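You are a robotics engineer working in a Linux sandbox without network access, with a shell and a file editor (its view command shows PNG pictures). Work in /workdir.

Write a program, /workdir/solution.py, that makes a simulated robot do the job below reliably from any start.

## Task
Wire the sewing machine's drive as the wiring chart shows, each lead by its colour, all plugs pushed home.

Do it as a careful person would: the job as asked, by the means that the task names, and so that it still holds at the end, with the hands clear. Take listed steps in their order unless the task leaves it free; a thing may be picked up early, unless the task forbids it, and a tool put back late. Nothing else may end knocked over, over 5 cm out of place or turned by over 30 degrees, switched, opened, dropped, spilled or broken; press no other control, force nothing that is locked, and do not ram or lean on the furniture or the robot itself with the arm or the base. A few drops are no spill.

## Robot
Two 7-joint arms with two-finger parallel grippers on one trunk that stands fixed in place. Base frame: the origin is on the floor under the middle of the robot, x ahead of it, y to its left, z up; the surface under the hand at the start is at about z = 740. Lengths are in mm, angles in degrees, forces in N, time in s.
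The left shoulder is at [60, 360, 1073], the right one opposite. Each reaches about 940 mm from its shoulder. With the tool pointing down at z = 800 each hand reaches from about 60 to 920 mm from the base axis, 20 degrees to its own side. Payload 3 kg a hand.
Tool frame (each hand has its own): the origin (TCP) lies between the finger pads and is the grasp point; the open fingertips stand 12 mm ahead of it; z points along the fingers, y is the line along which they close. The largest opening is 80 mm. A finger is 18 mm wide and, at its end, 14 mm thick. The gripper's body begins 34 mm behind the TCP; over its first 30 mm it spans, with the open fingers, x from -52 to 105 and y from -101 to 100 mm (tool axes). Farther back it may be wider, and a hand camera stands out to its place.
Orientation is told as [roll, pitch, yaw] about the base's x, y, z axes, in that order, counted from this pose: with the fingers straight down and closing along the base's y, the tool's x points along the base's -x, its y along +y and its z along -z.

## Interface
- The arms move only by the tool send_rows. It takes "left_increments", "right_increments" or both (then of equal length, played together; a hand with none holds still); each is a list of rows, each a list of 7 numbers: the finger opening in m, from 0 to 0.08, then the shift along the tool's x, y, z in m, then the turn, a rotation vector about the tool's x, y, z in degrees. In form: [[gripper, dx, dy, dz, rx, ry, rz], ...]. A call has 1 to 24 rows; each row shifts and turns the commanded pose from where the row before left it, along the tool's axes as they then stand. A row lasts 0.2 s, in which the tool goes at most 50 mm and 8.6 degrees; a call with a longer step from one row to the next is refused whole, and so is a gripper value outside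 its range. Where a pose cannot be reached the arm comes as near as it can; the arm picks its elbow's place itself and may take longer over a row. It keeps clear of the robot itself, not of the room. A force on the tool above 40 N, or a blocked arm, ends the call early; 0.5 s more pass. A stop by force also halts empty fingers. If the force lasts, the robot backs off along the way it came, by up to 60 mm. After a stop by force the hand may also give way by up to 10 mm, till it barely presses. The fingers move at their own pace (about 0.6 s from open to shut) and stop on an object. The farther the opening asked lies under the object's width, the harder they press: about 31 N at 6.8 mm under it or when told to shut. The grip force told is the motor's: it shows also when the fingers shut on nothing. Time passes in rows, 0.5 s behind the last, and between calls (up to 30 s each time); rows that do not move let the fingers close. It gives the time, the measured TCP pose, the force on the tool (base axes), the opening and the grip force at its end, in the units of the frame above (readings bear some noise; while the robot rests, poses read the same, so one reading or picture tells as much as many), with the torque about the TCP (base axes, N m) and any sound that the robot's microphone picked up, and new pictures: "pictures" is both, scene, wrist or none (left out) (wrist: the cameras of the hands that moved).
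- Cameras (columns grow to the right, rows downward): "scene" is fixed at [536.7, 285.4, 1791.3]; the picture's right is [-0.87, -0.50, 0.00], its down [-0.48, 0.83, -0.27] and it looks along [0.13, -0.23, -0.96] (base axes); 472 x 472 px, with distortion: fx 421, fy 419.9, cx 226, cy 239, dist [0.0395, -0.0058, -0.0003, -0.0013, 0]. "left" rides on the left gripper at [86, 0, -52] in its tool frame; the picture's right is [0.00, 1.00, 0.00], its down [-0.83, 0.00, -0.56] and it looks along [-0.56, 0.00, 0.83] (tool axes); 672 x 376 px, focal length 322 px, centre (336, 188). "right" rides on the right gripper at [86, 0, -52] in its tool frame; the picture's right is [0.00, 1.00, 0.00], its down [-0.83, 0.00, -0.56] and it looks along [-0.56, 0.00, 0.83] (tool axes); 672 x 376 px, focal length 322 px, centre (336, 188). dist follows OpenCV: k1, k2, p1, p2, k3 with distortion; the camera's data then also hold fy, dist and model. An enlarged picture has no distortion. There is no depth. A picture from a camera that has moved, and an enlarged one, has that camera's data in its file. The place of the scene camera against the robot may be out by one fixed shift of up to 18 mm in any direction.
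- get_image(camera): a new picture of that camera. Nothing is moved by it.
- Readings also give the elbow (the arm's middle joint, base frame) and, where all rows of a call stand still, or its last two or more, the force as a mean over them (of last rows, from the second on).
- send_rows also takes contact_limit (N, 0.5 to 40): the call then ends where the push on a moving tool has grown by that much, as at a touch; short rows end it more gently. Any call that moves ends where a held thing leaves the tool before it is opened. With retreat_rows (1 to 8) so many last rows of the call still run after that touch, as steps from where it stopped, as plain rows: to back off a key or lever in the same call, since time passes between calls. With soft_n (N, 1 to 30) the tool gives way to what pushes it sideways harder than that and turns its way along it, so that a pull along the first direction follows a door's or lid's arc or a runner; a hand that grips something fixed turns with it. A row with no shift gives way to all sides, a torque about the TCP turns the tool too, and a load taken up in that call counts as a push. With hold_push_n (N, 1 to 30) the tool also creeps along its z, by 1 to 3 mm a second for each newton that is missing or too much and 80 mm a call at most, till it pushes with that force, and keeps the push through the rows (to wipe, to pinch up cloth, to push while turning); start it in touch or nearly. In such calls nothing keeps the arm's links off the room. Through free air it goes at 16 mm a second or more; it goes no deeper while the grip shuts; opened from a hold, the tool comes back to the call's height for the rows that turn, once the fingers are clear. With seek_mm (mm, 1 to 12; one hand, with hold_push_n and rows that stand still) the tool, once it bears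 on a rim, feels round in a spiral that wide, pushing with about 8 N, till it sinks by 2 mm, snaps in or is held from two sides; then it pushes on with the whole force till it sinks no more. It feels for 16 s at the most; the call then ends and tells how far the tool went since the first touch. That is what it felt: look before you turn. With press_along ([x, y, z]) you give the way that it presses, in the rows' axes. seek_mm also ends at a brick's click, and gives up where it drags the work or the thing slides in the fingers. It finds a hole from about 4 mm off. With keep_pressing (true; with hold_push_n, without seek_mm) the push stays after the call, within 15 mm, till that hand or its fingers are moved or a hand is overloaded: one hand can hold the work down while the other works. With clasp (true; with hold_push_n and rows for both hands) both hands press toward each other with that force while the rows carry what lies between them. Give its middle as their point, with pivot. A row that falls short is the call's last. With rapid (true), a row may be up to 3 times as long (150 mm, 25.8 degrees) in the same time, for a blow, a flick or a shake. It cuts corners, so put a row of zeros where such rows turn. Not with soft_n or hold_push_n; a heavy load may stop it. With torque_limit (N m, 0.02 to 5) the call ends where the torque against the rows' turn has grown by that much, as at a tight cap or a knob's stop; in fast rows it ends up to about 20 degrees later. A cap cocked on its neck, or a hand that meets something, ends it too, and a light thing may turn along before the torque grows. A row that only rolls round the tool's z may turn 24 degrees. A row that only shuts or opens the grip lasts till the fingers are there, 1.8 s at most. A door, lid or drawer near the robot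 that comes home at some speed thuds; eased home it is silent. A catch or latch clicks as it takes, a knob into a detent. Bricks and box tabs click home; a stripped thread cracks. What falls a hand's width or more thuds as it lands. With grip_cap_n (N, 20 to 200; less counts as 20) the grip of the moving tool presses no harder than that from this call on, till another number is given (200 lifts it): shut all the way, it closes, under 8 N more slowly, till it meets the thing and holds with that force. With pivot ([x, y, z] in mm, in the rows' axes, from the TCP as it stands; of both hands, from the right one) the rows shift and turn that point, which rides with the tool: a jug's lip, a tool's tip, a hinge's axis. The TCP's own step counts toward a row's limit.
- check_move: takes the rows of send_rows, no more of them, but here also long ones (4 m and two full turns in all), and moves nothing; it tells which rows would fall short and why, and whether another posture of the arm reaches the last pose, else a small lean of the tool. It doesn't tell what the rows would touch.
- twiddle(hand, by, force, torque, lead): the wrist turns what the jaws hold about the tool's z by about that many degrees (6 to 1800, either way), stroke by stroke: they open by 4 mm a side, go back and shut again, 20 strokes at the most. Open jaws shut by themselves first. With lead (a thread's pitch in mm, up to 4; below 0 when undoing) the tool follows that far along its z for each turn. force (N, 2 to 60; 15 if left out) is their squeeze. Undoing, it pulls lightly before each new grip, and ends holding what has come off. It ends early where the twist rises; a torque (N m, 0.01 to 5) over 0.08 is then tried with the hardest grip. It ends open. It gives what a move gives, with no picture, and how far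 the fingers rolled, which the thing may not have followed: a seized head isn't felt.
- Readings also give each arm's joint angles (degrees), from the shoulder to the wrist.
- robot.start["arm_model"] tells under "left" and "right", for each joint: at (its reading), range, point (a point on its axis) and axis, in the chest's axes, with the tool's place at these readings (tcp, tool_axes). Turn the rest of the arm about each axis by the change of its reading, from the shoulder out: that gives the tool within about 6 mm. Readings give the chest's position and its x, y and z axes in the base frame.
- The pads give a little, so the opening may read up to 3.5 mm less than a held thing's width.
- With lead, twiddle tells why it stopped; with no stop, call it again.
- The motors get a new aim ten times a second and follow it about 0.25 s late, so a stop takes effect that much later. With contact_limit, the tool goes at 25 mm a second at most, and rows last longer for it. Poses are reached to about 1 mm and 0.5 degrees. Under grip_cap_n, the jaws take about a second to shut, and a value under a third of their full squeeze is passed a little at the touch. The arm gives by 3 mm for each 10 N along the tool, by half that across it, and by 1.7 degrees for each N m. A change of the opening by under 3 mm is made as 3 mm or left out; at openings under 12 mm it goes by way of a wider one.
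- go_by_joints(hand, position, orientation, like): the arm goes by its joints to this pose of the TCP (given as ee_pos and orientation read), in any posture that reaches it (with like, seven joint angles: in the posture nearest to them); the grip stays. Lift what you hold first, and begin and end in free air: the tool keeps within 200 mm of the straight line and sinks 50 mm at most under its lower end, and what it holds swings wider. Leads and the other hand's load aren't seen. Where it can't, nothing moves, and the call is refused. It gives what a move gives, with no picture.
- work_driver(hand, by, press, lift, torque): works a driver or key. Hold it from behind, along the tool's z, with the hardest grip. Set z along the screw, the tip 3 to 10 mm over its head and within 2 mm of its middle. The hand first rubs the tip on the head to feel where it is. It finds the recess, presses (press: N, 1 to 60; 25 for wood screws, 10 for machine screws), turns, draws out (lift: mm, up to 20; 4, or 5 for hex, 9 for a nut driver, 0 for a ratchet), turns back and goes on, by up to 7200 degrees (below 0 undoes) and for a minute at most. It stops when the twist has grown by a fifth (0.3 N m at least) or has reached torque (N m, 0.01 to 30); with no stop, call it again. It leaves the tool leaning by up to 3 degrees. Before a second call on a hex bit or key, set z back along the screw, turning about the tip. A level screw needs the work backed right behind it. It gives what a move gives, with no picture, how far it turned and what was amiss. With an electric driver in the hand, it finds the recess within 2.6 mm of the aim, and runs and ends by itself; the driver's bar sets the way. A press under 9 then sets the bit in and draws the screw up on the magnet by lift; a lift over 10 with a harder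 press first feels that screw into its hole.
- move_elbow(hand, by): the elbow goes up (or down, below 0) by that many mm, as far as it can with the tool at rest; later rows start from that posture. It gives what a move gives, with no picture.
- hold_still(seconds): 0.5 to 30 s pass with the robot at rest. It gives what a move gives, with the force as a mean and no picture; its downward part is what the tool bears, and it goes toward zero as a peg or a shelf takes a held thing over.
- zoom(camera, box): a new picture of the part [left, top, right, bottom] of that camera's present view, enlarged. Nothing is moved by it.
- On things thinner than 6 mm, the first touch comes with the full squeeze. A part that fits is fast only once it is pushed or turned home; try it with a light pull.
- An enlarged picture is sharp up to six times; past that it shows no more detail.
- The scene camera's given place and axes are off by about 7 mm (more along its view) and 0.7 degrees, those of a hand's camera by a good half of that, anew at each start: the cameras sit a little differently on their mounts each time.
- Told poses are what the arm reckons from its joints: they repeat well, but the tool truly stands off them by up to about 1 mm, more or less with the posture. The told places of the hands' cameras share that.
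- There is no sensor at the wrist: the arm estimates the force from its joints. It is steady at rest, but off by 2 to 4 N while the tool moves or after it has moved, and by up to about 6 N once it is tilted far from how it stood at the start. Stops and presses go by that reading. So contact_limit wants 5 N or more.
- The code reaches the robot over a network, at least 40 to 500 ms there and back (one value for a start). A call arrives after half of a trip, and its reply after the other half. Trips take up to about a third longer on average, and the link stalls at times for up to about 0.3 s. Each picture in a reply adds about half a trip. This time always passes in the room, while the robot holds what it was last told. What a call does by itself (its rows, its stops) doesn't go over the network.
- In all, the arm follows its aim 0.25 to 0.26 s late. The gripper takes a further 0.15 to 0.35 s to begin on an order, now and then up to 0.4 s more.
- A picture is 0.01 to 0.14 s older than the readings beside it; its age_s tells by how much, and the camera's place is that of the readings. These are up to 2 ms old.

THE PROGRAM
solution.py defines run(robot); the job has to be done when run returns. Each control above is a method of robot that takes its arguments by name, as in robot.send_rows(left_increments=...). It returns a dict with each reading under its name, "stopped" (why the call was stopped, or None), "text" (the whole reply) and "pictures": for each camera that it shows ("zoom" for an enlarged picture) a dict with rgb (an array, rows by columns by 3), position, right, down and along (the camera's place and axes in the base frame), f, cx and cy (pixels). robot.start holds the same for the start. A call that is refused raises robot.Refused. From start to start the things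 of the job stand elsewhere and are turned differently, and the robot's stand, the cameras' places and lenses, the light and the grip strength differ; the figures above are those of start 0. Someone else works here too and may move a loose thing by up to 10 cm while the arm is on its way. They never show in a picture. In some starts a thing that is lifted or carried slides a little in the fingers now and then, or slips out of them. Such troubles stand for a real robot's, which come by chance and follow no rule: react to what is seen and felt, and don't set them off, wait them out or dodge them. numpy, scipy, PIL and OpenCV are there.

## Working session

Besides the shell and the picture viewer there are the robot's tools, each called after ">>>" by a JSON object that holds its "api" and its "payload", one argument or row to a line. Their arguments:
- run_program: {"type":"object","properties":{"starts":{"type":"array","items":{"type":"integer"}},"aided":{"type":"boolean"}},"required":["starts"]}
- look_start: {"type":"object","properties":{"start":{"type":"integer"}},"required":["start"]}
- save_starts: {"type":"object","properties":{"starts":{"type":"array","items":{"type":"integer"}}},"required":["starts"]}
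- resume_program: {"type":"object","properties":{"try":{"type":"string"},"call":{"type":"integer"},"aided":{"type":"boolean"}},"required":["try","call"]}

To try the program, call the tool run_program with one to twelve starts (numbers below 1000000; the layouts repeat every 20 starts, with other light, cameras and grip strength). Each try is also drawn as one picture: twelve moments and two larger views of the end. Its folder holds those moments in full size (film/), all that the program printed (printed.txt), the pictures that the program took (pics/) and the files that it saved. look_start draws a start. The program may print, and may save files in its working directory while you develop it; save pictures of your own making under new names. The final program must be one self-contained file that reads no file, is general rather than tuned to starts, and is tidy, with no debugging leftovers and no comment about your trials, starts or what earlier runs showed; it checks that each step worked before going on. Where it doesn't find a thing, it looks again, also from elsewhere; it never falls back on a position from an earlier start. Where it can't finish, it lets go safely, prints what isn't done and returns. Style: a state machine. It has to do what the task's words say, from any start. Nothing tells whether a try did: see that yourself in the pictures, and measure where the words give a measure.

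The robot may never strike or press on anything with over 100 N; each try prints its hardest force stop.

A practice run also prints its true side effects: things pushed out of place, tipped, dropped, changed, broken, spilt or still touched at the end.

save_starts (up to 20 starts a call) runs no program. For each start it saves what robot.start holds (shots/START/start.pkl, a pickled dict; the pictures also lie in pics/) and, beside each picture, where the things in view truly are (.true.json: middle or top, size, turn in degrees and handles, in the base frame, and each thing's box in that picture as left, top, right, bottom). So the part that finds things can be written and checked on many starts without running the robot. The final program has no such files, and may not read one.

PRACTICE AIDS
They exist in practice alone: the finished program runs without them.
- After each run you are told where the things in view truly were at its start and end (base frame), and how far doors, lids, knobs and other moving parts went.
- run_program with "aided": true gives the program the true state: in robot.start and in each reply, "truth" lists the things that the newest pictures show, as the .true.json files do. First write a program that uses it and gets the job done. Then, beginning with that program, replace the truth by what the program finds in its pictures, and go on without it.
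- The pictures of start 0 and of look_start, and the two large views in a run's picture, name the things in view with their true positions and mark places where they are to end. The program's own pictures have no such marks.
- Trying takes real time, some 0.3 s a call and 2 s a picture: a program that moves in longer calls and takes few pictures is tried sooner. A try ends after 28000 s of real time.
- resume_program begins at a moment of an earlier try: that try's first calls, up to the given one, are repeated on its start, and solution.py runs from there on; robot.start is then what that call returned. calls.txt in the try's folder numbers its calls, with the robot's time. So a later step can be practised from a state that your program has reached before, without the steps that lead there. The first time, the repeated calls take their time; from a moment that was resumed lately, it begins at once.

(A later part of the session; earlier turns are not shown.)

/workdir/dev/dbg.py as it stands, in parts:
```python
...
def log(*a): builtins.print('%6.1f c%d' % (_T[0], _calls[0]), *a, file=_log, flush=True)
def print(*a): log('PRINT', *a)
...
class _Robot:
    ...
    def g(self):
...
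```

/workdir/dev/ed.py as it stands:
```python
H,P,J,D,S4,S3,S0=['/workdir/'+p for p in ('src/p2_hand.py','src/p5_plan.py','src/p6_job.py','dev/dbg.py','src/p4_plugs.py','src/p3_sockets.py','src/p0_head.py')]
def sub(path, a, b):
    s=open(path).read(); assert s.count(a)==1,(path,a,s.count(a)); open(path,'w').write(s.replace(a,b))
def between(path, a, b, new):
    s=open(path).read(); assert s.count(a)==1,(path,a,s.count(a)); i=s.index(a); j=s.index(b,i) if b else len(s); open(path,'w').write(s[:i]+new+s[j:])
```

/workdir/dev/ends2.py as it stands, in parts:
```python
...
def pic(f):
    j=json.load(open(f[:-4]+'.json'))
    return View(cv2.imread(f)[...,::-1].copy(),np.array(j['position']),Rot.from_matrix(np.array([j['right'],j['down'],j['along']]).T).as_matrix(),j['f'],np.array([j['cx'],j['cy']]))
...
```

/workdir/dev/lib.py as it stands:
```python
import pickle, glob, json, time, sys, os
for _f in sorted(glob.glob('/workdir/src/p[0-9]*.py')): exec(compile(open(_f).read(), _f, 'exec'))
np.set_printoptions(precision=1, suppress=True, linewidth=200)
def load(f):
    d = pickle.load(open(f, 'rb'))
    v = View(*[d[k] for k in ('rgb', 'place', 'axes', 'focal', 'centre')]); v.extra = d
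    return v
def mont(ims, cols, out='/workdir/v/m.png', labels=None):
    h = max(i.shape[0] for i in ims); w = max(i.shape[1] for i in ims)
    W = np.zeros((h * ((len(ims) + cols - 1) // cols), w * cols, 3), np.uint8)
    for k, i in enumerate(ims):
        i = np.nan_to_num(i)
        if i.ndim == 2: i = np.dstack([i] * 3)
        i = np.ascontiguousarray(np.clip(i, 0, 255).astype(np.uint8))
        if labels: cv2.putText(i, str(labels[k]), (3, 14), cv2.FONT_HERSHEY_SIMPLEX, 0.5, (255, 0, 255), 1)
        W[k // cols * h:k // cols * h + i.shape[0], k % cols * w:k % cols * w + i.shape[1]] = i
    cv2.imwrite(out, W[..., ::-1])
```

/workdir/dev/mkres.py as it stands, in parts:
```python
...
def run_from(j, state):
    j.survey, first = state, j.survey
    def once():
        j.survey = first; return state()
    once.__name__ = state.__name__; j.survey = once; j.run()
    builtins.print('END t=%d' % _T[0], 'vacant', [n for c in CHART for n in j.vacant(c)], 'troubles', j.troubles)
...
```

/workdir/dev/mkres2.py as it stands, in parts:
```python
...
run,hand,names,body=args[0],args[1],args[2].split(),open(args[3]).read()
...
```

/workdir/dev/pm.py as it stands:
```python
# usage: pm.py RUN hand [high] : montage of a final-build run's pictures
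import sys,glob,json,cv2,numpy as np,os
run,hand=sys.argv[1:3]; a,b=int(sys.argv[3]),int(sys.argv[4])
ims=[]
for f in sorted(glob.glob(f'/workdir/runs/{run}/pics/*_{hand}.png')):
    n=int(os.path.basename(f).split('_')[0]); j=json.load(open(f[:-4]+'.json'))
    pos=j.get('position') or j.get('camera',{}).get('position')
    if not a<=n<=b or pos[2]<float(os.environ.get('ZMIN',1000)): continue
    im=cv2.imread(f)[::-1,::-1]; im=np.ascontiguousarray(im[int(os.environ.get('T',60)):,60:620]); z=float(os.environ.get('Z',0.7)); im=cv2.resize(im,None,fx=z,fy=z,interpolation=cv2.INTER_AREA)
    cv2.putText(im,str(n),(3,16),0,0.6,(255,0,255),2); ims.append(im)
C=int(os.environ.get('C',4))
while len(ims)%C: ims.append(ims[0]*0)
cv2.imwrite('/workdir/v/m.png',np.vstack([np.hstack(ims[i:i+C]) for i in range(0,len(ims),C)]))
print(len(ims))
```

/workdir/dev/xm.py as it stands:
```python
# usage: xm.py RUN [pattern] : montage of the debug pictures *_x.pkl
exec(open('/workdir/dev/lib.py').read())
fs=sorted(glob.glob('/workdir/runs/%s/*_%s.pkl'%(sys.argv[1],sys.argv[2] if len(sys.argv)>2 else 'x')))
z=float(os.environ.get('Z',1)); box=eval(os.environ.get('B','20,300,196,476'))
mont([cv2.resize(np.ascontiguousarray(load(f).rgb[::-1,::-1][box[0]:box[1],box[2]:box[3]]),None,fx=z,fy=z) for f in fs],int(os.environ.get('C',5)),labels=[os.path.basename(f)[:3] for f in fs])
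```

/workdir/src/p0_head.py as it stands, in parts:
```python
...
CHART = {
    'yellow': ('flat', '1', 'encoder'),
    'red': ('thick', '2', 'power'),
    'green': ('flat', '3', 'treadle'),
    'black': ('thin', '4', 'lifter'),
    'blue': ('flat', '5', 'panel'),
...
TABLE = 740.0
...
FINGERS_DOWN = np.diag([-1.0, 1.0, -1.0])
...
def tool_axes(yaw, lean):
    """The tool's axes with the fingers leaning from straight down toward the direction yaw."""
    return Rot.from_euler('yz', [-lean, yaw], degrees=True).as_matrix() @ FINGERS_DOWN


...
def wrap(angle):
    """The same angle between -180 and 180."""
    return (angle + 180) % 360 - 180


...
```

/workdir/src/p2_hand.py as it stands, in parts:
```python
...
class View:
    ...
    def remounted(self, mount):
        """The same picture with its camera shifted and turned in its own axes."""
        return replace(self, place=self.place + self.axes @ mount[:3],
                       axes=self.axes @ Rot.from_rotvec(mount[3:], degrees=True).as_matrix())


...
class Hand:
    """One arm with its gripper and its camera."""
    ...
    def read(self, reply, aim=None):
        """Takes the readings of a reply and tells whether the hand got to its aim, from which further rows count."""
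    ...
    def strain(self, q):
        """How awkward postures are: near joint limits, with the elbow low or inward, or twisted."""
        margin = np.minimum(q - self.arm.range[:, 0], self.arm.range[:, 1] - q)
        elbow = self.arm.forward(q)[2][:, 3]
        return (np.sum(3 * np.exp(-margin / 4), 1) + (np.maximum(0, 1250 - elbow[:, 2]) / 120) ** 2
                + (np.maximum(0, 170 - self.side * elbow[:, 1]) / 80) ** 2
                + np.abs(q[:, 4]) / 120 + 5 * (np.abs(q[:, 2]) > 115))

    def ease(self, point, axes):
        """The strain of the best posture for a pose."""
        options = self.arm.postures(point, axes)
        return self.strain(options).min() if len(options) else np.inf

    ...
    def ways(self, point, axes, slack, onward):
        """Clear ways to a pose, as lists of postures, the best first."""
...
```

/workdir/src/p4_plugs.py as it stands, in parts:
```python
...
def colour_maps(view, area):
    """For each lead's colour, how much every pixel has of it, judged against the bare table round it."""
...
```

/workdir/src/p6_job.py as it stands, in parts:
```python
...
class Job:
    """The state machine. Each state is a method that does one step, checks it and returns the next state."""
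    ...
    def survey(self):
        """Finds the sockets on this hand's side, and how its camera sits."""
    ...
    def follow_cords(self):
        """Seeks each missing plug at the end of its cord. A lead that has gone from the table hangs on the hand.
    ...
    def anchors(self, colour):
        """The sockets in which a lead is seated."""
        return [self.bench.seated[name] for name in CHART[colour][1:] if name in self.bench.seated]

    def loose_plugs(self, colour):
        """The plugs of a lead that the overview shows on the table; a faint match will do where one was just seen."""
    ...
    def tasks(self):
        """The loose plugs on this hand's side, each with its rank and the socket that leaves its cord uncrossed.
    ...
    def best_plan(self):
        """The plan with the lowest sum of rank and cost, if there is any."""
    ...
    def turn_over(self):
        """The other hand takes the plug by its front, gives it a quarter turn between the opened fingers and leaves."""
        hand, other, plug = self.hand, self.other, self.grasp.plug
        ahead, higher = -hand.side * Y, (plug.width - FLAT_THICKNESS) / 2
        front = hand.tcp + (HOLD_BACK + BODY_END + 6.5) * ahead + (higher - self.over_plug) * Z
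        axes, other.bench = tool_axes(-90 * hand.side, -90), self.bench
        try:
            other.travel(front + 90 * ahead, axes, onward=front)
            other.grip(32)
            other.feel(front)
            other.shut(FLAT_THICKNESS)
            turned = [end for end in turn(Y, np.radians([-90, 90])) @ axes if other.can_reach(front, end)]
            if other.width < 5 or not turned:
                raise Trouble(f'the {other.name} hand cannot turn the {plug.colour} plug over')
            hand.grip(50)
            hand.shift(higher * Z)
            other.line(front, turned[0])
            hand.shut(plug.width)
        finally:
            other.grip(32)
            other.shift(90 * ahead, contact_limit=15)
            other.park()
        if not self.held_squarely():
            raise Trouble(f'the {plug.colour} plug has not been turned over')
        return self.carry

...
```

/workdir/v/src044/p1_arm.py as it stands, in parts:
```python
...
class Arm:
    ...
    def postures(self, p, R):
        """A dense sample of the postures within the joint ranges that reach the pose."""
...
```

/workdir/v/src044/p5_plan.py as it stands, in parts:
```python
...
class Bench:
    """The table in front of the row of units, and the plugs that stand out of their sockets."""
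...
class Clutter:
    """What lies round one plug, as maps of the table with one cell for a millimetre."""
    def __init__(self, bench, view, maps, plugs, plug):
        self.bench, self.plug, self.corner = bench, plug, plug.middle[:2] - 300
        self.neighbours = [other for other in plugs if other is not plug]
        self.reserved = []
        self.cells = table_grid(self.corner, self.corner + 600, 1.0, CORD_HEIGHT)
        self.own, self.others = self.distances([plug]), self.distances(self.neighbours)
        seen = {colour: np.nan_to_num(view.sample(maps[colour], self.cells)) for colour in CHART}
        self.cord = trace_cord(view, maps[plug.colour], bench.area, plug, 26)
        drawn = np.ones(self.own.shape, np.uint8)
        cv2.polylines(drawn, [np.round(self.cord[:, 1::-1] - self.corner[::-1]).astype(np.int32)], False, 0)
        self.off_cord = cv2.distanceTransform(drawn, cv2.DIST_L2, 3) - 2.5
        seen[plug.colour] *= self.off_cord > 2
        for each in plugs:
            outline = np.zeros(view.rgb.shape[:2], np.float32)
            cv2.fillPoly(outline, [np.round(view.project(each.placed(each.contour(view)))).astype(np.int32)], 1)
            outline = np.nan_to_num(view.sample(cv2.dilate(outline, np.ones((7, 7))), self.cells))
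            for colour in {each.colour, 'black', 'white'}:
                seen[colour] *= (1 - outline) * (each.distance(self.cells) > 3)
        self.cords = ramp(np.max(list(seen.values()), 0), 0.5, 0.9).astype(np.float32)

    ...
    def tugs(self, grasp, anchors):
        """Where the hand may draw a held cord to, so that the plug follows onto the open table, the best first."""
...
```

```bash
cd /workdir; r=$(ls runs | tail -1); echo $r; B=0,376,86,586 Z=0.7 C=4 python dev/xm.py $r; sed -n '/STATE hold_out/,/STATE touch_face/p' runs/$r/log.txt | cut -c1-200 | head -60
```

```text
050_start106
1258.3 c11 STATE hold_out right
1260.7 c13     send r {'contact_limit': 10} [517.4, -383.9, 794.4] [0.0, -29.9, -7.4] F [1.5, -0.6, 0.2] w 13.2 38.6 J [ -84   54   65  145 -129   38   91] 
1263.3 c15     send r {'contact_limit': 10} [517.4, -384.0, 839.0] [0.0, -29.9, -7.4] F [0.9, -0.2, 0.2] w 13.2 38.5 J [ -90   48   72  148 -120   36   87] 
1274.6 c17     send r {'contact_limit': 10} [519.3, -130.4, 888.7] [0.0, -30.0, 90.2] F [-1.3, 1.4, -0.2] w 13.2 39.0 J [-64  65  77 137 -62  37 -35] 
1274.6 c17 STATE turn_over right
1277.8 c18     go_b l  [519.5, -10.9, 882.2] [-173.5, 89.7, -83.8] F [2.1, 2.3, -2.1] w 40.2 0.0 J [ -7  38  28 124 100  69  17] 
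1278.9 c19     send l  [519.5, -11.2, 881.9] [-166.5, 89.8, -76.7] F [2.0, 2.7, -2.5] w 32.2 0.0 J [ -6  38  28 124 100  69  17] 
1283.3 c21     send l {'contact_limit': 10} [519.7, -101.1, 881.7] [-164.9, 89.7, -75.2] F [1.2, 4.6, -1.7] w 32.2 0.0 J [  1  43  32 116 106  62  16] 
1286.1 c22     send l  [519.4, -100.9, 881.6] [-165.0, 89.7, -75.3] F [1.1, 4.7, -1.9] w 12.8 34.9 J [  1  43  32 116 106  62  16] 
1286.1 c23     pic 003_x
1286.1 c24     pic 004_x
1288.3 c27     send r  [519.3, -130.8, 888.5] [0.0, -30.0, 90.1] F [-1.1, 1.7, 0.1] w 50.2 0.0 J [-64  65  77 137 -62  37 -35] 
1289.1 c28     send r  [519.3, -131.0, 890.5] [0.0, -30.0, 90.1] F [-0.9, 1.8, 0.3] w 50.2 0.0 J [-64  65  78 137 -62  37 -35] 
1292.8 c29     send l  [519.6, -100.9, 881.8] [-90.1, 0.2, -0.1] F [-0.5, 2.2, -2.7] w 12.8 34.9 J [  6  41  26 116 109  65 -72] 
1295.9 c30     send r  [520.2, -130.9, 890.5] [-0.1, -30.0, 89.9] F [2.1, 1.5, 0.5] w 16.2 39.3 J [-64  65  78 137 -62  37 -34] 
1295.9 c31     pic 005_x
1295.9 c32     pic 006_x
1297.8 c33     send l  [519.1, -101.3, 881.5] [-90.1, 0.1, 0.2] F [1.1, 1.9, -2.2] w 31.8 0.1 J [  6  41  26 116 109  65 -73] 
1302.0 c34     send l {'contact_limit': 15} [519.2, -11.2, 882.0] [-90.1, 0.0, 0.2] F [1.4, 0.0, -3.6] w 31.8 0.1 J [ -1  36  23 125 103  72 -73] 
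1305.3 c35     go_b l  [349.3, 480.0, 1080.0] [0.1, -0.2, 0.1] F [2.1, 0.7, -1.6] w 31.8 0.0 J [-23 -44   1 157   1  67 -23] 
1305.3 c35   NOTE TURNED w 16.2
1305.3 c35 STATE carry right
1307.7 c37     send r {'contact_limit': 10} [516.4, -130.5, 930.3] [0.0, -30.0, 89.9] F [-0.5, 0.3, 0.9] w 16.2 38.8 J [-68  64  84 138 -58  41 -35] 
1314.0 c39     send r {'contact_limit': 10} [515.9, -130.9, 814.4] [0.0, -30.0, 89.9] F [-0.1, 2.2, 0.8] w 16.2 38.4 J [-58  67  66 134 -70  30 -33] 
1319.5 c41     send r {'contact_limit': 10} [612.9, -197.6, 813.7] [-0.3, -30.1, 0.3] F [1.0, -0.1, 1.9] w 16.2 38.7 J [ -50   56   63  127 -114   44   91] 
1321.6 c42     go_b r  [602.7, -197.6, 834.6] [-7.1, -6.7, 8.0] F [2.3, -0.1, -0.1] w 16.2 38.6 J [-37  40  55 122 -64  44  54] 
1323.4 c43     go_b r  [592.9, -197.3, 855.0] [1.6, 2.4, 9.5] F [0.6, 0.0, 0.3] w 16.2 39.0 J [-23  28  40 123 -25  40  24] 
1325.0 c44     go_b r  [602.9, -197.5, 834.6] [3.4, -6.7, 3.6] F [0.4, 1.1, 1.1] w 16.2 39.2 J [  4  24  12 129  -7  21  17] 
1327.0 c45     go_b r  [612.8, -197.4, 815.3] [0.2, -30.1, 0.1] F [1.1, 0.2, -0.8] w 16.2 38.6 J [ 41  32 -22 136   2 -14  23] 
1329.2 c47     send r {'contact_limit': 10} [645.2, -198.1, 803.9] [0.1, -30.0, 0.1] F [0.6, -0.2, 0.1] w 16.2 39.2 J [ 36  36 -19 130   1 -12  23] 
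1330.6 c49     send r {'contact_limit': 10} [648.1, -197.3, 789.9] [0.2, -30.0, 0.0] F [0.5, -0.4, 0.7] w 16.2 38.3 J [ 36  38 -18 128   1 -13  23] 
1330.6 c49 STATE touch_face right
```

View /workdir/v/m.png

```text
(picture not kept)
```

```bash
cd /workdir; r=050_start106; sed -n '/STATE touch_face/,$p' runs/$r/log.txt | grep -E "NOTE|STATE (check|reach|push_from)|heard|PRINT" | cut -c1-220; sed -n '/STATE push_home/,/STATE rise/p' runs/$r/log.txt | cut -c1-150 | head -30
```

```text
1337.0 c53   NOTE face hold 9.3 enter
1340.1 c54   NOTE enter n1 [4.4 0.  1. ] 
1345.3 c60     send r  [672.3, -197.2, 782.8] [0.0, -29.8, 0.0] F [-26.1, -1.6, 9.4] w 16.2 38.4 J [ 33  41 -17 123   0 -11  23] heard: snap
1348.3 c62   NOTE push_home n8 [12.9  0.4  0.8] snap
1365.5 c73   NOTE UNHOOK c67 z92
1381.8 c82   NOTE UNHOOK c76 z78
1399.4 c91   NOTE UNHOOK c85 z80
1419.1 c102   NOTE UNHOOK c96 z169
1437.9 c113   NOTE UNHOOK c107 z182
1458.7 c124   NOTE UNHOOK c118 z186
1479.9 c136   NOTE UNHOOK c130 z181
1497.4 c145   NOTE UNHOOK c139 z173
1515.8 c154   NOTE UNHOOK c148 z167
1532.9 c163   NOTE UNHOOK c157 z159
1539.7 c168 STATE check right
1541.4 c170   NOTE gaps 4:0.0 lif:1.0 5:0.0 6:-3.5 lam:-1.5 pan:0.0
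1544.3 c171 STATE check left
1547.1 c173   NOTE gaps 1:-2.0 enc:-2.0 2:0.5 pow:-1.5 3:-0.5 tre:-0.5
1340.1 c54 STATE push_home right
1341.0 c55     send r  [663.9, -197.5, 782.9] [0.2, -29.8, 0.0] F [-5.0, 0.8, 2.2] w 16.2 39.2 J [ 33  40 -17 125   0 -12  23] 
1341.8 c56     send r  [666.0, -197.3, 783.0] [0.1, -29.8, 0.0] F [-7.9, 1.3, 2.3] w 16.2 38.9 J [ 33  41 -17 124   0 -12  23] 
1342.7 c57     send r  [667.4, -197.3, 783.0] [0.1, -29.7, -0.1] F [-11.5, -0.3, 3.3] w 16.2 38.9 J [ 33  41 -17 124   0 -11  23] 
1343.6 c58     send r  [668.6, -197.2, 783.0] [0.1, -29.5, 0.0] F [-13.1, 0.1, 2.2] w 16.2 38.9 J [ 33  41 -17 124   0 -11  22] 
1344.5 c59     send r  [670.6, -197.2, 783.1] [0.0, -29.4, -0.1] F [-13.1, -1.1, 2.5] w 16.2 39.3 J [ 33  41 -17 123   0 -10  22] 
1345.3 c60     send r  [672.3, -197.2, 782.8] [0.0, -29.8, 0.0] F [-26.1, -1.6, 9.4] w 16.2 38.4 J [ 33  41 -17 123   0 -11  23] heard: snap
1346.2 c61     send r  [672.4, -197.3, 782.8] [-0.1, -30.1, 0.1] F [11.8, 3.9, -9.7] w 16.2 39.4 J [ 33  41 -17 123   0 -11  22] 
1348.3 c62     send r  [672.4, -197.3, 782.7] [0.0, -30.0, 0.0] F [0.3, -0.5, 0.7] w 23.2 0.0 J [ 33  41 -17 123   0 -11  22] 
1348.3 c62   NOTE push_home n8 [12.9  0.4  0.8] snap
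1348.3 c62 STATE rise right
```

```bash
cd /workdir && r=050_start106; sed -n '/STATE rise/,$p' runs/$r/log.txt | grep -v "NOTE" | sed 's/{.contact_limit.: /L/; s/ J \[.*\] / /' | cut -c1-130 | head -36; ls runs/$r/film; python - <<'E'
import cv2,glob,numpy as np
fs=sorted(glob.glob('/workdir/runs/050_start106/film/*.png'))[-6:]
ims=[cv2.imread(f) for f in fs]; print(ims[0].shape)
cv2.imwrite('/workdir/v/m.png',np.vstack([np.hstack(ims[:3]),np.hstack(ims[3:])]))
E
```

```text
1348.3 c62 STATE rise right
1350.6 c64     send r L10} [668.9, -198.5, 820.1] [0.0, -30.0, 0.0] F [1.8, -1.3, 0.4] w 23.2 0.2 
1354.7 c66     send r L10} [601.2, -198.0, 832.2] [-0.2, -9.3, -0.6] F [4.3, -0.7, -2.2] T [-0.08, 0.0, 0.0] w 40.2 0.0 stopped in
1356.2 c67     send r L7} [597.3, -198.7, 832.6] [-0.4, -7.9, -0.5] F [7.8, -0.2, -4.3] T [-0.07, -0.02, -0.1] w 40.2 0.0 stopped 
1356.2 c67 STATE unhook right
1357.0 c68     send r  [597.1, -198.6, 832.8] [0.0, -7.1, -0.2] F [8.4, -0.3, -5.0] w 40.2 0.0 
1358.7 c69     send r L8} [580.5, -197.9, 815.4] [0.3, 1.0, 0.1] F [12.9, 2.3, -6.0] w 40.2 0.1 
1360.0 c70     send r L8} [583.1, -195.1, 814.4] [3.4, 3.7, 5.3] F [9.6, 5.1, -3.8] T [-0.33, 0.07, -0.3] w 40.2 0.1 stopped in ro
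1362.3 c71     send r L8} [577.9, -200.2, 816.6] [-19.9, 9.8, -32.5] F [1.5, 0.1, 2.2] w 40.2 0.1 
1364.3 c72     send r L8} [579.0, -199.8, 815.3] [0.4, 20.1, 1.0] F [5.3, 2.1, 2.1] w 40.2 0.0 
1365.5 c73     send r L8} [579.4, -199.5, 817.7] [0.0, 20.3, 0.4] F [5.6, 1.9, -2.3] T [-0.26, 0.07, -0.1] w 40.2 0.0 stopped in r
1365.5 c73 STATE rise right
1366.9 c75     send r L10} [579.3, -199.0, 818.1] [-0.1, 16.1, 0.3] F [6.4, 1.7, -4.6] T [-0.32, 0.0, -0.18] w 40.2 0.0 stopped in
1368.2 c76     send r L7} [580.3, -198.9, 818.2] [-0.7, 13.6, -0.6] F [6.2, 0.8, -3.8] T [-0.22, 0.06, -0.1] w 40.2 0.2 stopped in
1368.2 c76 STATE unhook right
1373.9 c77     send r  [580.5, -199.4, 819.5] [-0.4, 13.4, -0.3] F [8.1, 1.0, 0.7] w 20.2 0.1 
1375.2 c78     send r L8} [582.0, -205.3, 817.5] [-0.9, 11.4, -0.9] F [6.4, 2.1, -2.8] T [-0.26, 0.02, -0.32] w 20.2 0.5 stopped i
1376.4 c79     send r L8} [582.9, -206.2, 816.7] [0.4, 11.6, 1.2] F [6.6, 2.8, -4.2] T [-0.28, 0.02, -0.28] w 20.2 0.0 stopped in 
1378.4 c80     send r L8} [579.0, -240.4, 815.5] [-19.8, 9.7, -32.9] F [2.9, -0.1, -0.2] w 20.3 0.3 
1380.4 c81     send r L8} [580.5, -238.0, 814.1] [-5.5, 18.8, -8.1] F [4.5, 2.0, -2.1] T [-0.3, 0.15, -0.2] w 20.3 0.3 stopped in 
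1381.8 c82     send r L8} [581.8, -237.8, 818.9] [-5.9, 18.7, -8.4] F [5.8, 2.9, -3.2] T [-0.41, -0.05, -0.3] w 20.3 0.2 stopped i
1381.8 c82 STATE rise right
1383.1 c84     send r L10} [581.4, -236.9, 819.5] [-5.7, 16.3, -9.2] F [6.2, 3.2, -2.0] T [-0.49, 0.2, -0.25] w 40.3 0.0 stopped i
1384.3 c85     send r L7} [581.8, -236.6, 820.7] [-5.8, 14.7, -9.4] F [5.7, 3.0, -3.1] T [-0.42, 0.12, -0.19] w 40.3 0.1 stopped i
1384.3 c85 STATE unhook right
1386.5 c86     send r  [582.8, -236.6, 819.8] [-6.2, 14.5, -9.9] F [4.3, 1.8, -1.2] w 70.3 0.2 
1390.1 c87     send r L8} [579.2, -176.6, 818.0] [-0.5, 4.0, -1.9] F [2.3, 0.1, 1.0] T [-0.23, 0.08, -0.02] w 70.3 0.0 stopped in 
1392.2 c88     send r L8} [578.9, -146.2, 815.8] [19.9, 8.7, 33.8] F [1.0, 0.2, 0.8] w 70.3 0.1 
1395.3 c89     send r L8} [578.7, -146.6, 815.4] [-20.1, 9.0, -33.2] F [1.6, -0.5, 0.9] w 70.3 0.1 
1397.1 c90     send r L8} [579.3, -147.0, 815.2] [0.0, 19.7, 0.6] F [0.9, 0.4, 2.2] w 70.3 0.1 
1399.4 c91     send r L8} [578.4, -146.8, 855.4] [0.0, 19.7, 0.5] F [1.8, 0.7, 0.5] w 70.3 0.3 
1399.4 c91 STATE rise right
1401.3 c93     send r L10} [568.1, -146.5, 875.6] [0.1, -0.6, 0.8] F [2.2, -0.4, 0.5] w 40.4 0.1 
1403.8 c95     send r L10} [568.4, -147.8, 905.4] [0.2, -0.5, 0.9] F [2.0, -0.5, -2.1] T [-0.01, 0.1, -0.01] w 40.4 0.2 stopped in
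1405.3 c96     send r L7} [568.6, -147.1, 909.3] [0.4, -0.3, 1.0] F [1.7, 0.0, -0.6] T [0.0, 0.02, 0.0] w 40.4 0.0 stopped in row 
1405.3 c96 STATE unhook right
00_1240s.png
01_1240s.png
02_1305s.png
03_1305s.png
04_1375s.png
05_1375s.png
06_1449s.png
07_1449s.png
08_1529s.png
09_1529s.png
10_1551s.png
11_1551s.png
(400, 640, 3)
```

View /workdir/v/m.png

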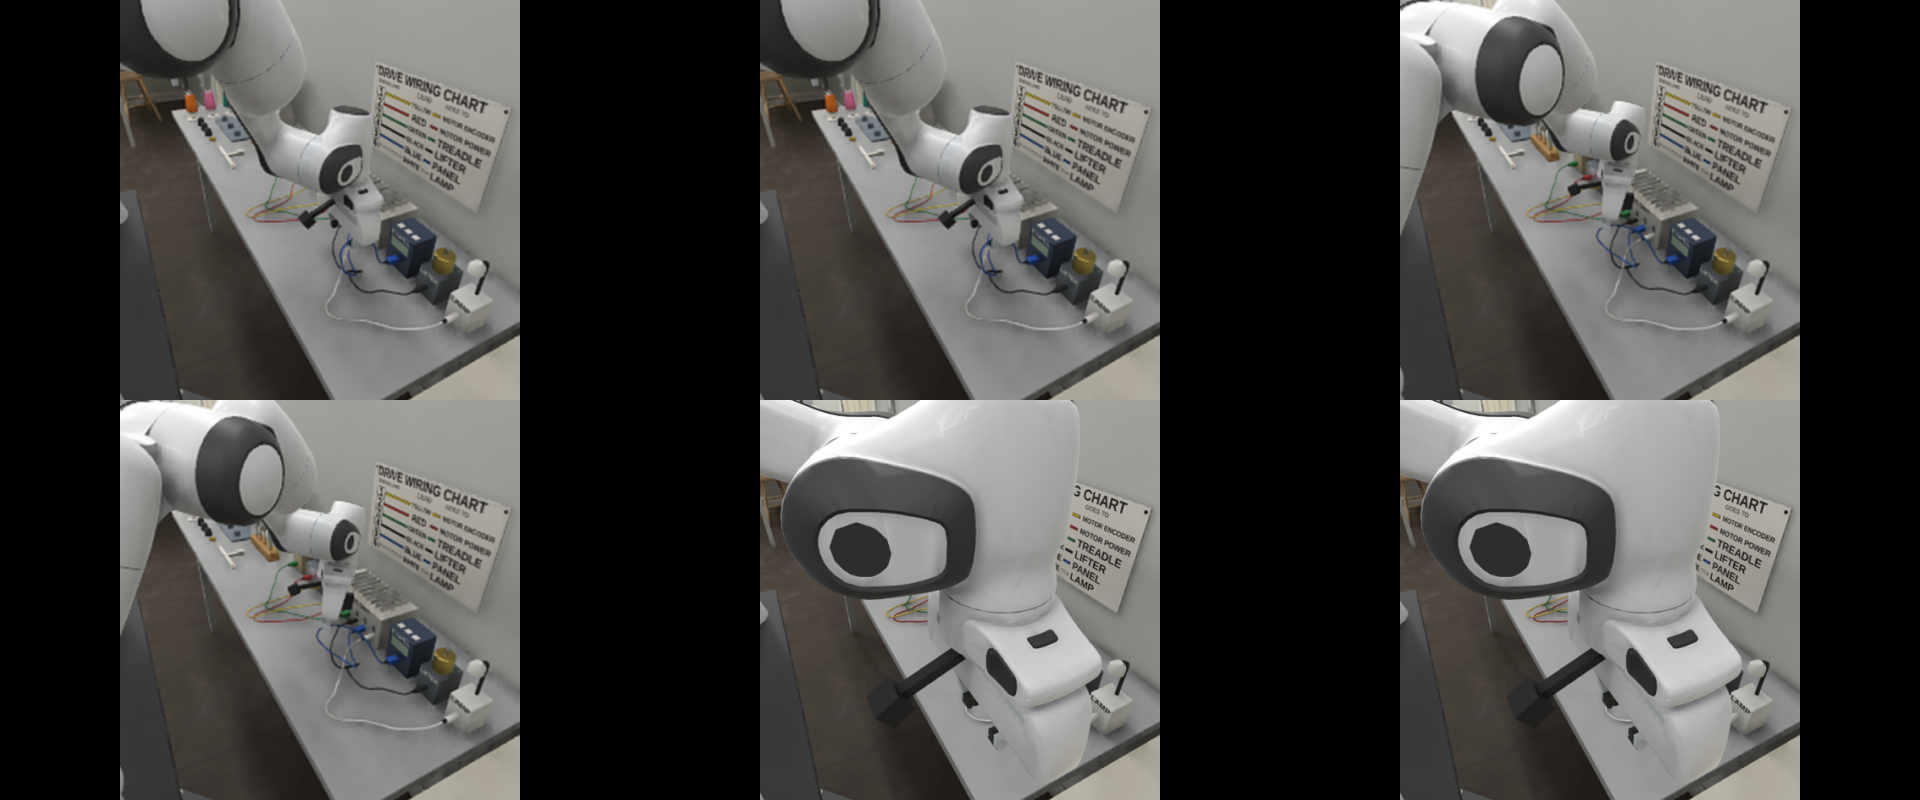

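```bash
cd /workdir && C=3 Z=0.8 python dev/pm.py 044_start106 right 14 415; sed -n '1,410p' runs/044_start106/calls.txt | grep -c .
```

```text
9
410
```

View /workdir/v/m.png

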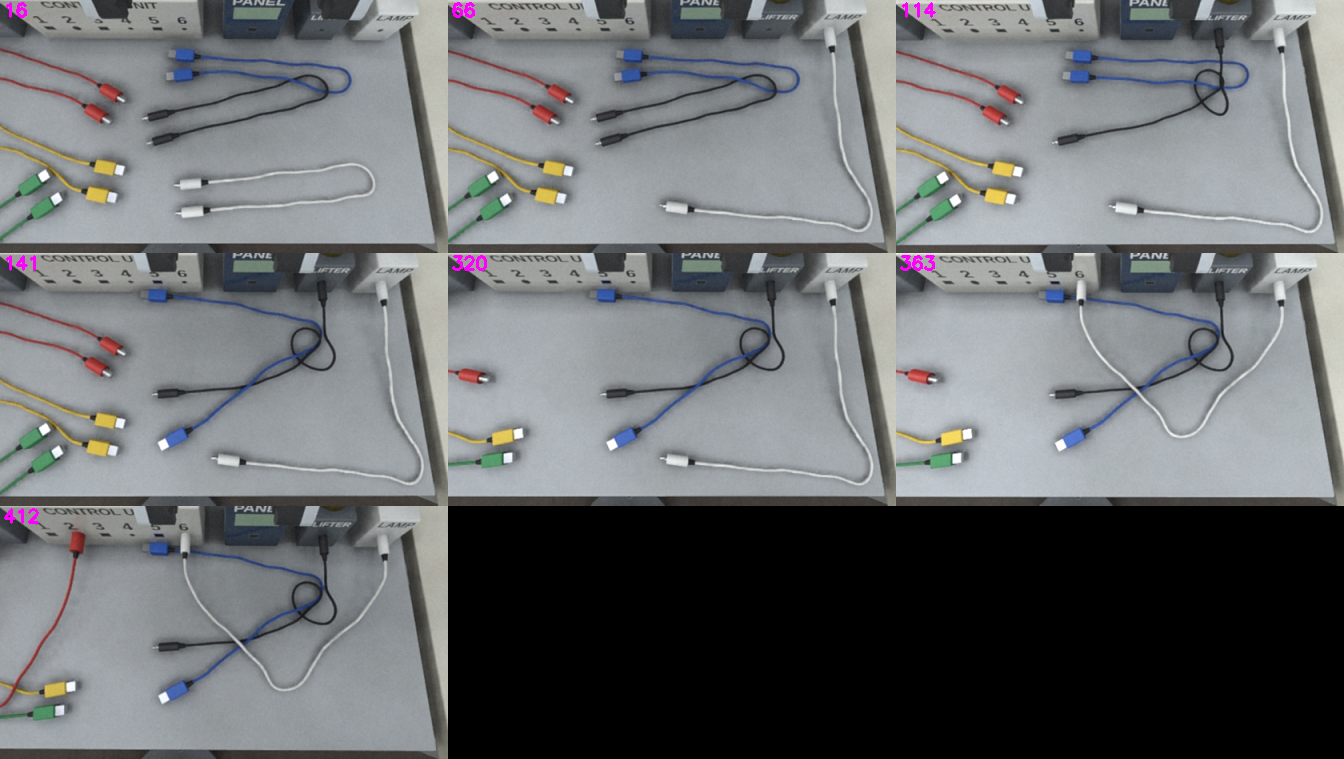

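```bash
cd /workdir && cat > dev/replay2.py <<'E'
# usage: replay2.py RUN hand picnumber 'seated names' : planner on a picture of a final-build run (needs survey.pk from mkres2)
import sys
args=sys.argv[1:]; sys.argv=['x']
exec(open('/workdir/dev/ends2.py').read())
class Fake:
    Refused=KeyError
    start=pickle.load(open('/workdir/shots/%s/start.pkl'%args[0].split('start')[1],'rb'))
def P(j, p): return '%s d%.0f y%.0f %.0f° m%.2f' % (p.colour, j.bench.face - p.x, p.y - j.bench.middle, p.yaw, p.match)
def G(g): return g and '%s (%.0f %.0f) sk%.0f ln%.0f op%.0f run%.0f yaw%.0f c%.1f' % (g.hold, j.bench.face-g.x, g.y-j.bench.middle, g.skew, g.lean, g.opening, g.run_in, wrap(g.yaw), g.cost)
d='/workdir/runs/'+args[0]; sockets,mounts=pickle.load(open(d+'/survey.pk','rb')); hand=args[1]
j=Job(Fake())
if hand=='left': j.hand,j.other=j.other,j.hand
for h in j.hand,j.other: j.sockets[h]={k:np.array(v) for k,v in sockets[h.name].items()}
j.bench=j.hand.bench=Bench(np.mean([j.sockets[j.hand][n] for n in '123456'],0))
j.bench.seated={n:(j.sockets[j.hand]|j.sockets[j.other])[n] for n in args[3].split()}
j.overview=pic(d+'/pics/%03d_%s.png'%(int(args[2]),hand)).remounted(np.array(mounts[hand])); j.maps=colour_maps(j.overview,j.bench.area)
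j.plugs=[p for c in filter(j.vacant,CHART) for p in j.loose_plugs(c)]; nxt=j.follow_cords(); best=j.best_plan()
print(nxt.__name__,'best',best and (P(j,best.grasp.plug),G(best.grasp),best.socket))
if best and best.grasp.hold=='cord': print('  tugs',[G(g) for g in best.clutter.tugs(best.grasp,j.anchors(best.grasp.plug.colour))[:2]])
for rank,plug,socket in sorted(j.tasks(),key=lambda t:t[0]):
    c=Clutter(j.bench,j.overview,j.maps,j.plugs,plug)
    print('   %.0f'%rank,P(j,plug),socket,len(c.cord),[(len(gs),G(gs[0])) for gs in map(c.grasps,('behind','body','cord')) if gs])
E
for a in "114 lamp,lifter" "141 lamp,lifter" "320 lamp,lifter" "363 lamp,lifter,6" "454 lamp,lifter,6,4,2"; do set -- $a; echo "== $1"; python dev/replay2.py 044_start106 right $1 "${2//,/ }"; done
```

```text
== 114
choose best ('blue d62 y-94 92° m0.95', 'body (69 -98) sk-60 ln22 op60 run0 yaw32 c6.7', None)
   40 blue d30 y-97 90° m0.95 panel 26 [(47, 'body (34 -98) sk-75 ln30 op66 run0 yaw15 c9.9')]
   92 black d157 y-80 102° m0.88 4 26 [(200, 'behind (155 -89) sk0 ln30 op19 run0 yaw102 c0.3'), (200, 'body (156 -84) sk0 ln22 op24 run0 yaw102 c2.6'), (200, 'cord (151 -107) sk0 ln10 op36 run0 yaw102 c8.6')]
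   102 white d249 y-161 82° m0.84 6 26 [(200, 'behind (250 -170) sk0 ln30 op19 run0 yaw82 c0.3'), (200, 'body (249 -161) sk0 ln22 op24 run0 yaw82 c2.6'), (200, 'cord (253 -189) sk0 ln10 op36 run0 yaw82 c8.6')]
   120 blue d62 y-94 92° m0.95 5 26 [(200, 'body (69 -98) sk-60 ln22 op60 run0 yaw32 c6.7'), (50, 'cord (68 -144) sk-45 ln30 op48 run0 yaw37 c15.0')]
== 141
choose best ('white d248 y-161 82° m0.88', 'behind (250 -170) sk0 ln30 op19 run0 yaw82 c0.3', '6')
   40 blue d8 y-53 87° m0.91 panel 26 []
   91 white d248 y-161 82° m0.88 6 26 [(200, 'behind (250 -170) sk0 ln30 op19 run0 yaw82 c0.3'), (200, 'body (249 -165) sk0 ln30 op24 run0 yaw82 c2.6'), (200, 'cord (252 -189) sk0 ln10 op36 run0 yaw82 c8.6')]
   97 black d159 y-77 94° m0.89 4 26 [(200, 'behind (158 -86) sk0 ln30 op19 run0 yaw94 c0.3'), (200, 'body (159 -77) sk0 ln10 op24 run0 yaw94 c2.6'), (200, 'cord (157 -104) sk0 ln10 op36 run0 yaw94 c8.6')]
   120 blue d218 y-91 118° m0.90 5 26 [(200, 'behind (214 -99) sk0 ln30 op25 run0 yaw118 c0.4'), (200, 'body (217 -95) sk0 ln10 op24 run0 yaw118 c2.7'), (200, 'cord (205 -116) sk0 ln10 op36 run0 yaw118 c8.6')]
== 320
choose best ('white d249 y-161 82° m0.90', 'behind (250 -170) sk0 ln30 op19 run0 yaw82 c0.3', '6')
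   40 blue d8 y-54 91° m0.91 panel 26 []
   90 white d249 y-161 82° m0.90 6 26 [(200, 'behind (250 -170) sk0 ln30 op19 run0 yaw82 c0.3'), (200, 'body (249 -165) sk0 ln22 op24 run0 yaw82 c2.6'), (200, 'cord (253 -189) sk0 ln10 op36 run0 yaw82 c8.6')]
   96 black d159 y-77 95° m0.89 4 26 [(200, 'behind (159 -86) sk0 ln30 op19 run0 yaw95 c0.3'), (200, 'body (159 -81) sk0 ln30 op24 run0 yaw95 c2.6'), (200, 'cord (157 -105) sk0 ln10 op36 run0 yaw95 c8.6')]
   120 blue d219 y-91 118° m0.89 5 26 [(200, 'behind (214 -99) sk0 ln30 op25 run0 yaw118 c0.4'), (200, 'body (219 -91) sk0 ln10 op24 run0 yaw118 c2.7'), (200, 'cord (206 -116) sk0 ln10 op36 run0 yaw118 c8.6')]
== 363
choose best ('black d159 y-77 95° m0.88', 'behind (159 -85) sk0 ln30 op19 run0 yaw95 c0.3', '4')
   40 blue d8 y-53 91° m0.89 panel 2 []
   96 black d159 y-77 95° m0.88 4 26 [(200, 'behind (159 -85) sk0 ln30 op19 run0 yaw95 c0.3'), (200, 'body (159 -77) sk0 ln10 op24 run0 yaw95 c2.6'), (200, 'cord (157 -104) sk0 ln10 op36 run0 yaw95 c8.7')]
   120 blue d219 y-91 117° m0.89 5 26 [(200, 'behind (215 -99) sk0 ln30 op25 run0 yaw117 c0.4'), (200, 'body (217 -95) sk0 ln30 op24 run0 yaw117 c2.7'), (200, 'cord (206 -116) sk0 ln10 op36 run0 yaw117 c8.6')]
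== 454
choose best ('blue d228 y-56 145° m0.89', 'behind (221 -61) sk0 ln30 op25 run0 yaw145 c0.4', '5')
   40 blue d8 y-20 91° m0.48 panel 6 []
   120 blue d228 y-56 145° m0.89 5 26 [(200, 'behind (221 -61) sk0 ln30 op25 run0 yaw145 c0.4'), (200, 'body (225 -58) sk0 ln22 op24 run0 yaw145 c2.7'), (200, 'cord (205 -71) sk0 ln10 op36 run0 yaw145 c8.6')]
```

```bash
cd /workdir && sed -i 's/bench.area, plug, 26)/bench.area, plug, 36)/' src/p5_plan.py && for a in "141 lamp,lifter" "320 lamp,lifter"; do set -- $a; echo "== $1"; python dev/replay2.py 044_start106 right $1 "${2//,/ }" | head -3; done; A="043_78:404 043_70:126 033_30:386 043_84:541 043_60:100 043_65:250 043_53:300 042_64:200 042_50:150 042_58:350"; python dev/replay.py $A > /tmp/new.txt 2>&1; grep -v '^   [0-9]' /tmp/old.txt | diff - /tmp/new.txt
```

```text
== 141
choose best ('blue d8 y-53 87° m0.91', 'cord (80 -299) sk15 ln10 op36 run0 yaw-3 c25.6', None)
  tugs ['cord (242 -319) sk15 ln10 op36 run0 yaw-3 c9.1', 'cord (218 -319) sk15 ln10 op36 run0 yaw-3 c9.3']
   40 blue d8 y-53 87° m0.91 panel 36 [(200, 'cord (80 -299) sk15 ln10 op36 run0 yaw-3 c25.6')]
== 320
choose best ('blue d8 y-54 91° m0.91', 'cord (93 -288) sk0 ln10 op26 run0 yaw-44 c24.5', None)
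  tugs ['cord (218 -308) sk0 ln10 op26 run0 yaw-44 c8.9', 'cord (242 -308) sk0 ln10 op26 run0 yaw-44 c9.1']
   40 blue d8 y-54 91° m0.91 panel 36 [(200, 'cord (93 -288) sk0 ln10 op26 run0 yaw-44 c24.5')]
4c4
<     tug [(96, -253, 12.8), (182, -353, 3.7), (194, -333, 4.5)]
---
>     tug [(96, -253, 12.8), (134, -353, 2.8), (134, -333, 3.0)]
```

```bash
cd /workdir && python - <<'E'
exec(open('/workdir/dev/ed.py').read())
sub(J,"tool_axes(-90 * hand.side, -90), self.bench","tool_axes(-90 * hand.side, -89), self.bench")
E
cat > /tmp/k.py <<'E'
exec(open('/workdir/dev/lib.py').read())
class Fake:
    Refused=KeyError
    start=pickle.load(open('/workdir/shots/106/start.pkl','rb'))
for face in (595,645,695,745):
  for mid in (-50,0,50,100,150):
    out=[]
    for swap in (0,1):
        j=Job(Fake()); hand,other=(j.other,j.hand) if swap else (j.hand,j.other)
        b=hand.bench=other.bench=Bench(np.array([face,mid,774.]))
        m=np.array([face-175,mid+130*hand.side,TABLE+150]); ahead=-hand.side*Y
        front=m+29.5*ahead-7*Z; axes=tool_axes(-90*hand.side,-89)
        g=other.arm.postures(np.array([350.0,480.0*other.side,TABLE+340]),FINGERS_DOWN); other.joints=g[np.argmin(other.strain(g))]; other.opening=40
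        w=next(other.ways(front+90*ahead,axes,70,front),None)
        out.append('A%.1f B%.1f %s q7 %s'%(hand.ease(m,tool_axes(-90*hand.side,30)),other.ease(front,axes),w and len(w),w and np.round(w[-1][4:]).astype(int)))
    print(face,mid,*out,sep=' | ')
print(other.arm.range)
E
python /tmp/k.py; cat > dev/g.py <<'E'
def go(j):
    c = Hand.can_reach; n = [0]
    def can(self, p, a):
        r = c(self, p, a)
        if self is j.other and _state[0] == 'turn_over' and np.allclose(p, self.aim[0]):
            n[0] += 1; log('  NOTE can', r); return r and n[0] != 1
        return r
    Hand.can_reach = can
    run_from(j, j.look)
E
python dev/mkres2.py 044_start106 right 'not panel' dev/g.py
```

```text
595 | -50 | A0.2 B1.0 1 q7 [125  86  17] | A0.0 B0.9 1 q7 [102  74   9]
595 | 0 | A0.1 B0.9 1 q7 [113  79  11] | A0.1 B0.9 1 q7 [106  66   7]
595 | 50 | A0.0 B0.9 1 q7 [102  74   9] | A0.2 B1.0 2 q7 [110  59   5]
595 | 100 | A0.0 B0.8 1 q7 [101  88  11] | A0.2 B1.0 2 q7 [120  67   9]
595 | 150 | A0.0 B0.8 1 q7 [97 97 11] | A0.2 B1.0 2 q7 [121  59   7]
645 | -50 | A0.0 B0.9 1 q7 [120  83  19] | A0.0 B0.8 1 q7 [97 69 13]
645 | 0 | A0.0 B0.9 1 q7 [109  77  15] | A0.0 B0.9 1 q7 [98 59 11]
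645 | 50 | A0.0 B0.8 1 q7 [97 69 13] | A0.0 B0.9 1 q7 [110  67  13]
645 | 100 | A0.0 B0.8 1 q7 [99 87 15] | A0.0 B1.0 2 q7 [111  58  11]
645 | 150 | A0.0 B0.7 1 q7 [85 76 15] | A0.0 B1.0 2 q7 [120  64  15]
695 | -50 | A0.0 B0.9 1 q7 [113  77  21] | A0.0 B0.9 1 q7 [101  80  19]
695 | 0 | A0.0 B0.8 1 q7 [105  75  19] | A0.0 B0.8 1 q7 [105  75  19]
695 | 50 | A0.0 B0.9 1 q7 [101  80  19] | A0.0 B0.9 1 q7 [103  63  17]
695 | 100 | A0.0 B0.8 2 q7 [75 53 21] | A0.0 B1.0 2 q7 [111  66  19]
695 | 150 | A0.0 B0.7 2 q7 [71 58 23] | A0.0 B1.1 2 q7 [113  60  19]
745 | -50 | A0.0 B0.9 1 q7 [109  74  25] | A0.0 B0.8 1 q7 [95 73 23]
745 | 0 | A0.0 B0.9 1 q7 [99 70 23] | A0.0 B0.9 1 q7 [99 70 23]
745 | 50 | A0.0 B0.8 1 q7 [95 73 23] | A0.0 B0.9 1 q7 [109  74  25]
745 | 100 | A0.0 B0.7 1 q7 [77 60 25] | A0.0 B1.0 2 q7 [103  60  23]
745 | 150 | A0.0 B0.7 1 q7 [71 62 27] | A0.0 B1.2 2 q7 [114  66  27]
[[-164.  164.]
 [ -99.   99.]
 [-164.  164.]
 [   6.  174.]
 [-164.  164.]
 [ -33.  179.]
 [-209.  119.]]
1665 solution.py
```

>>> {"api": "resume_program", "payload": {
  "try": "044_start106",
  "call": 711,
  "aided": false
}}

```text
start 106: the program ran to its end; ended at 1420 s after 102 calls; force stops 0; side effects: none; picture: runs/051_start106/film.png
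truly, at the start (base frame, mm): red lead middle [640.0, 150.0, 743.0]; red plug middle [604.0, 9.0, 749.0], turned -30.0 degrees; red plug middle [573.0, 27.0, 749.0], turned -30.0 degrees; yellow lead middle [525.0, 142.0, 743.0]; yellow plug middle [498.0, 4.0, 747.0], turned -11.0 degrees; yellow plug middle [462.0, 11.0, 747.0], turned -11.0 degrees; green lead middle [381.0, 206.0, 724.0]; green plug middle [476.0, 103.0, 747.0], turned 36.0 degrees; green plug middle [447.0, 82.0, 747.0], turned 35.0 degrees; blue lead middle [641.0, -237.0, 744.0]; blue plug middle [665.0, -95.0, 747.0], turned -4.0 degrees; blue plug middle [632.0, -93.0, 747.0], turned 8.0 degrees; black lead middle [591.0, -202.0, 744.0]; black plug middle [572.0, -61.0, 746.0], turned 14.0 degrees; black plug middle [537.0, -69.0, 746.0], turned 16.0 degrees; white lead middle [472.0, -254.0, 743.0]
truly, at the end (base frame, mm): red lead middle [556.0, 150.0, 753.0]; red plug middle [682.0, 255.0, 774.0], turned 90.0 degrees; red plug middle [682.0, 59.0, 774.0], turned 90.0 degrees; yellow lead middle [547.0, 172.0, 755.0]; yellow plug middle [682.0, 195.0, 774.0], turned 90.0 degrees; yellow plug middle [682.0, 97.0, 774.0], turned 90.0 degrees; green lead middle [575.0, 192.0, 758.0]; green plug middle [682.0, 365.0, 774.0], turned 90.0 degrees; green plug middle [682.0, 19.0, 774.0], turned 90.0 degrees; blue lead middle [579.0, -195.0, 780.0]; blue plug middle [682.0, -197.0, 774.0], turned 91.0 degrees; blue plug middle [681.0, -59.0, 774.0], turned -87.0 degrees; black lead middle [593.0, -166.0, 756.0]; black plug middle [680.0, -297.0, 774.0], turned -93.0 degrees; black plug middle [681.0, -20.0, 774.0], turned -89.0 degrees; white lead middle [563.0, -242.0, 760.0]
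END t=1420 vacant [] troubles 0
```

```bash
cd /workdir; r=$(ls runs | tail -1); echo $r; grep -E "NOTE|PRINT" runs/$r/log.txt | cut -c1-160
```

```text
051_start106
1259.0 c11   NOTE took w 13.3 dz 0.0 hold_out
1287.0 c23   NOTE can True
1287.0 c24   NOTE can True
1305.7 c31   NOTE TURNED w 16.2
1336.6 c49   NOTE face hold 9.5 enter
1341.7 c51   NOTE enter n2 [8.8 0.8 0.4] 
1349.9 c59   NOTE push_home n8 [12.4  0.5  0.1] snap
1367.4 c70   NOTE UNHOOK c64 z92
1379.8 c79   NOTE UNHOOK c73 z81
1402.4 c90   NOTE UNHOOK c84 z159
1411.0 c97   NOTE gaps 4:0.0 lif:1.0 5:-0.5 6:-3.5 lam:-1.0 pan:0.0
1416.5 c100   NOTE gaps 1:-2.5 enc:-3.0 2:-0.5 pow:-2.0 3:-0.5 tre:-0.5
```

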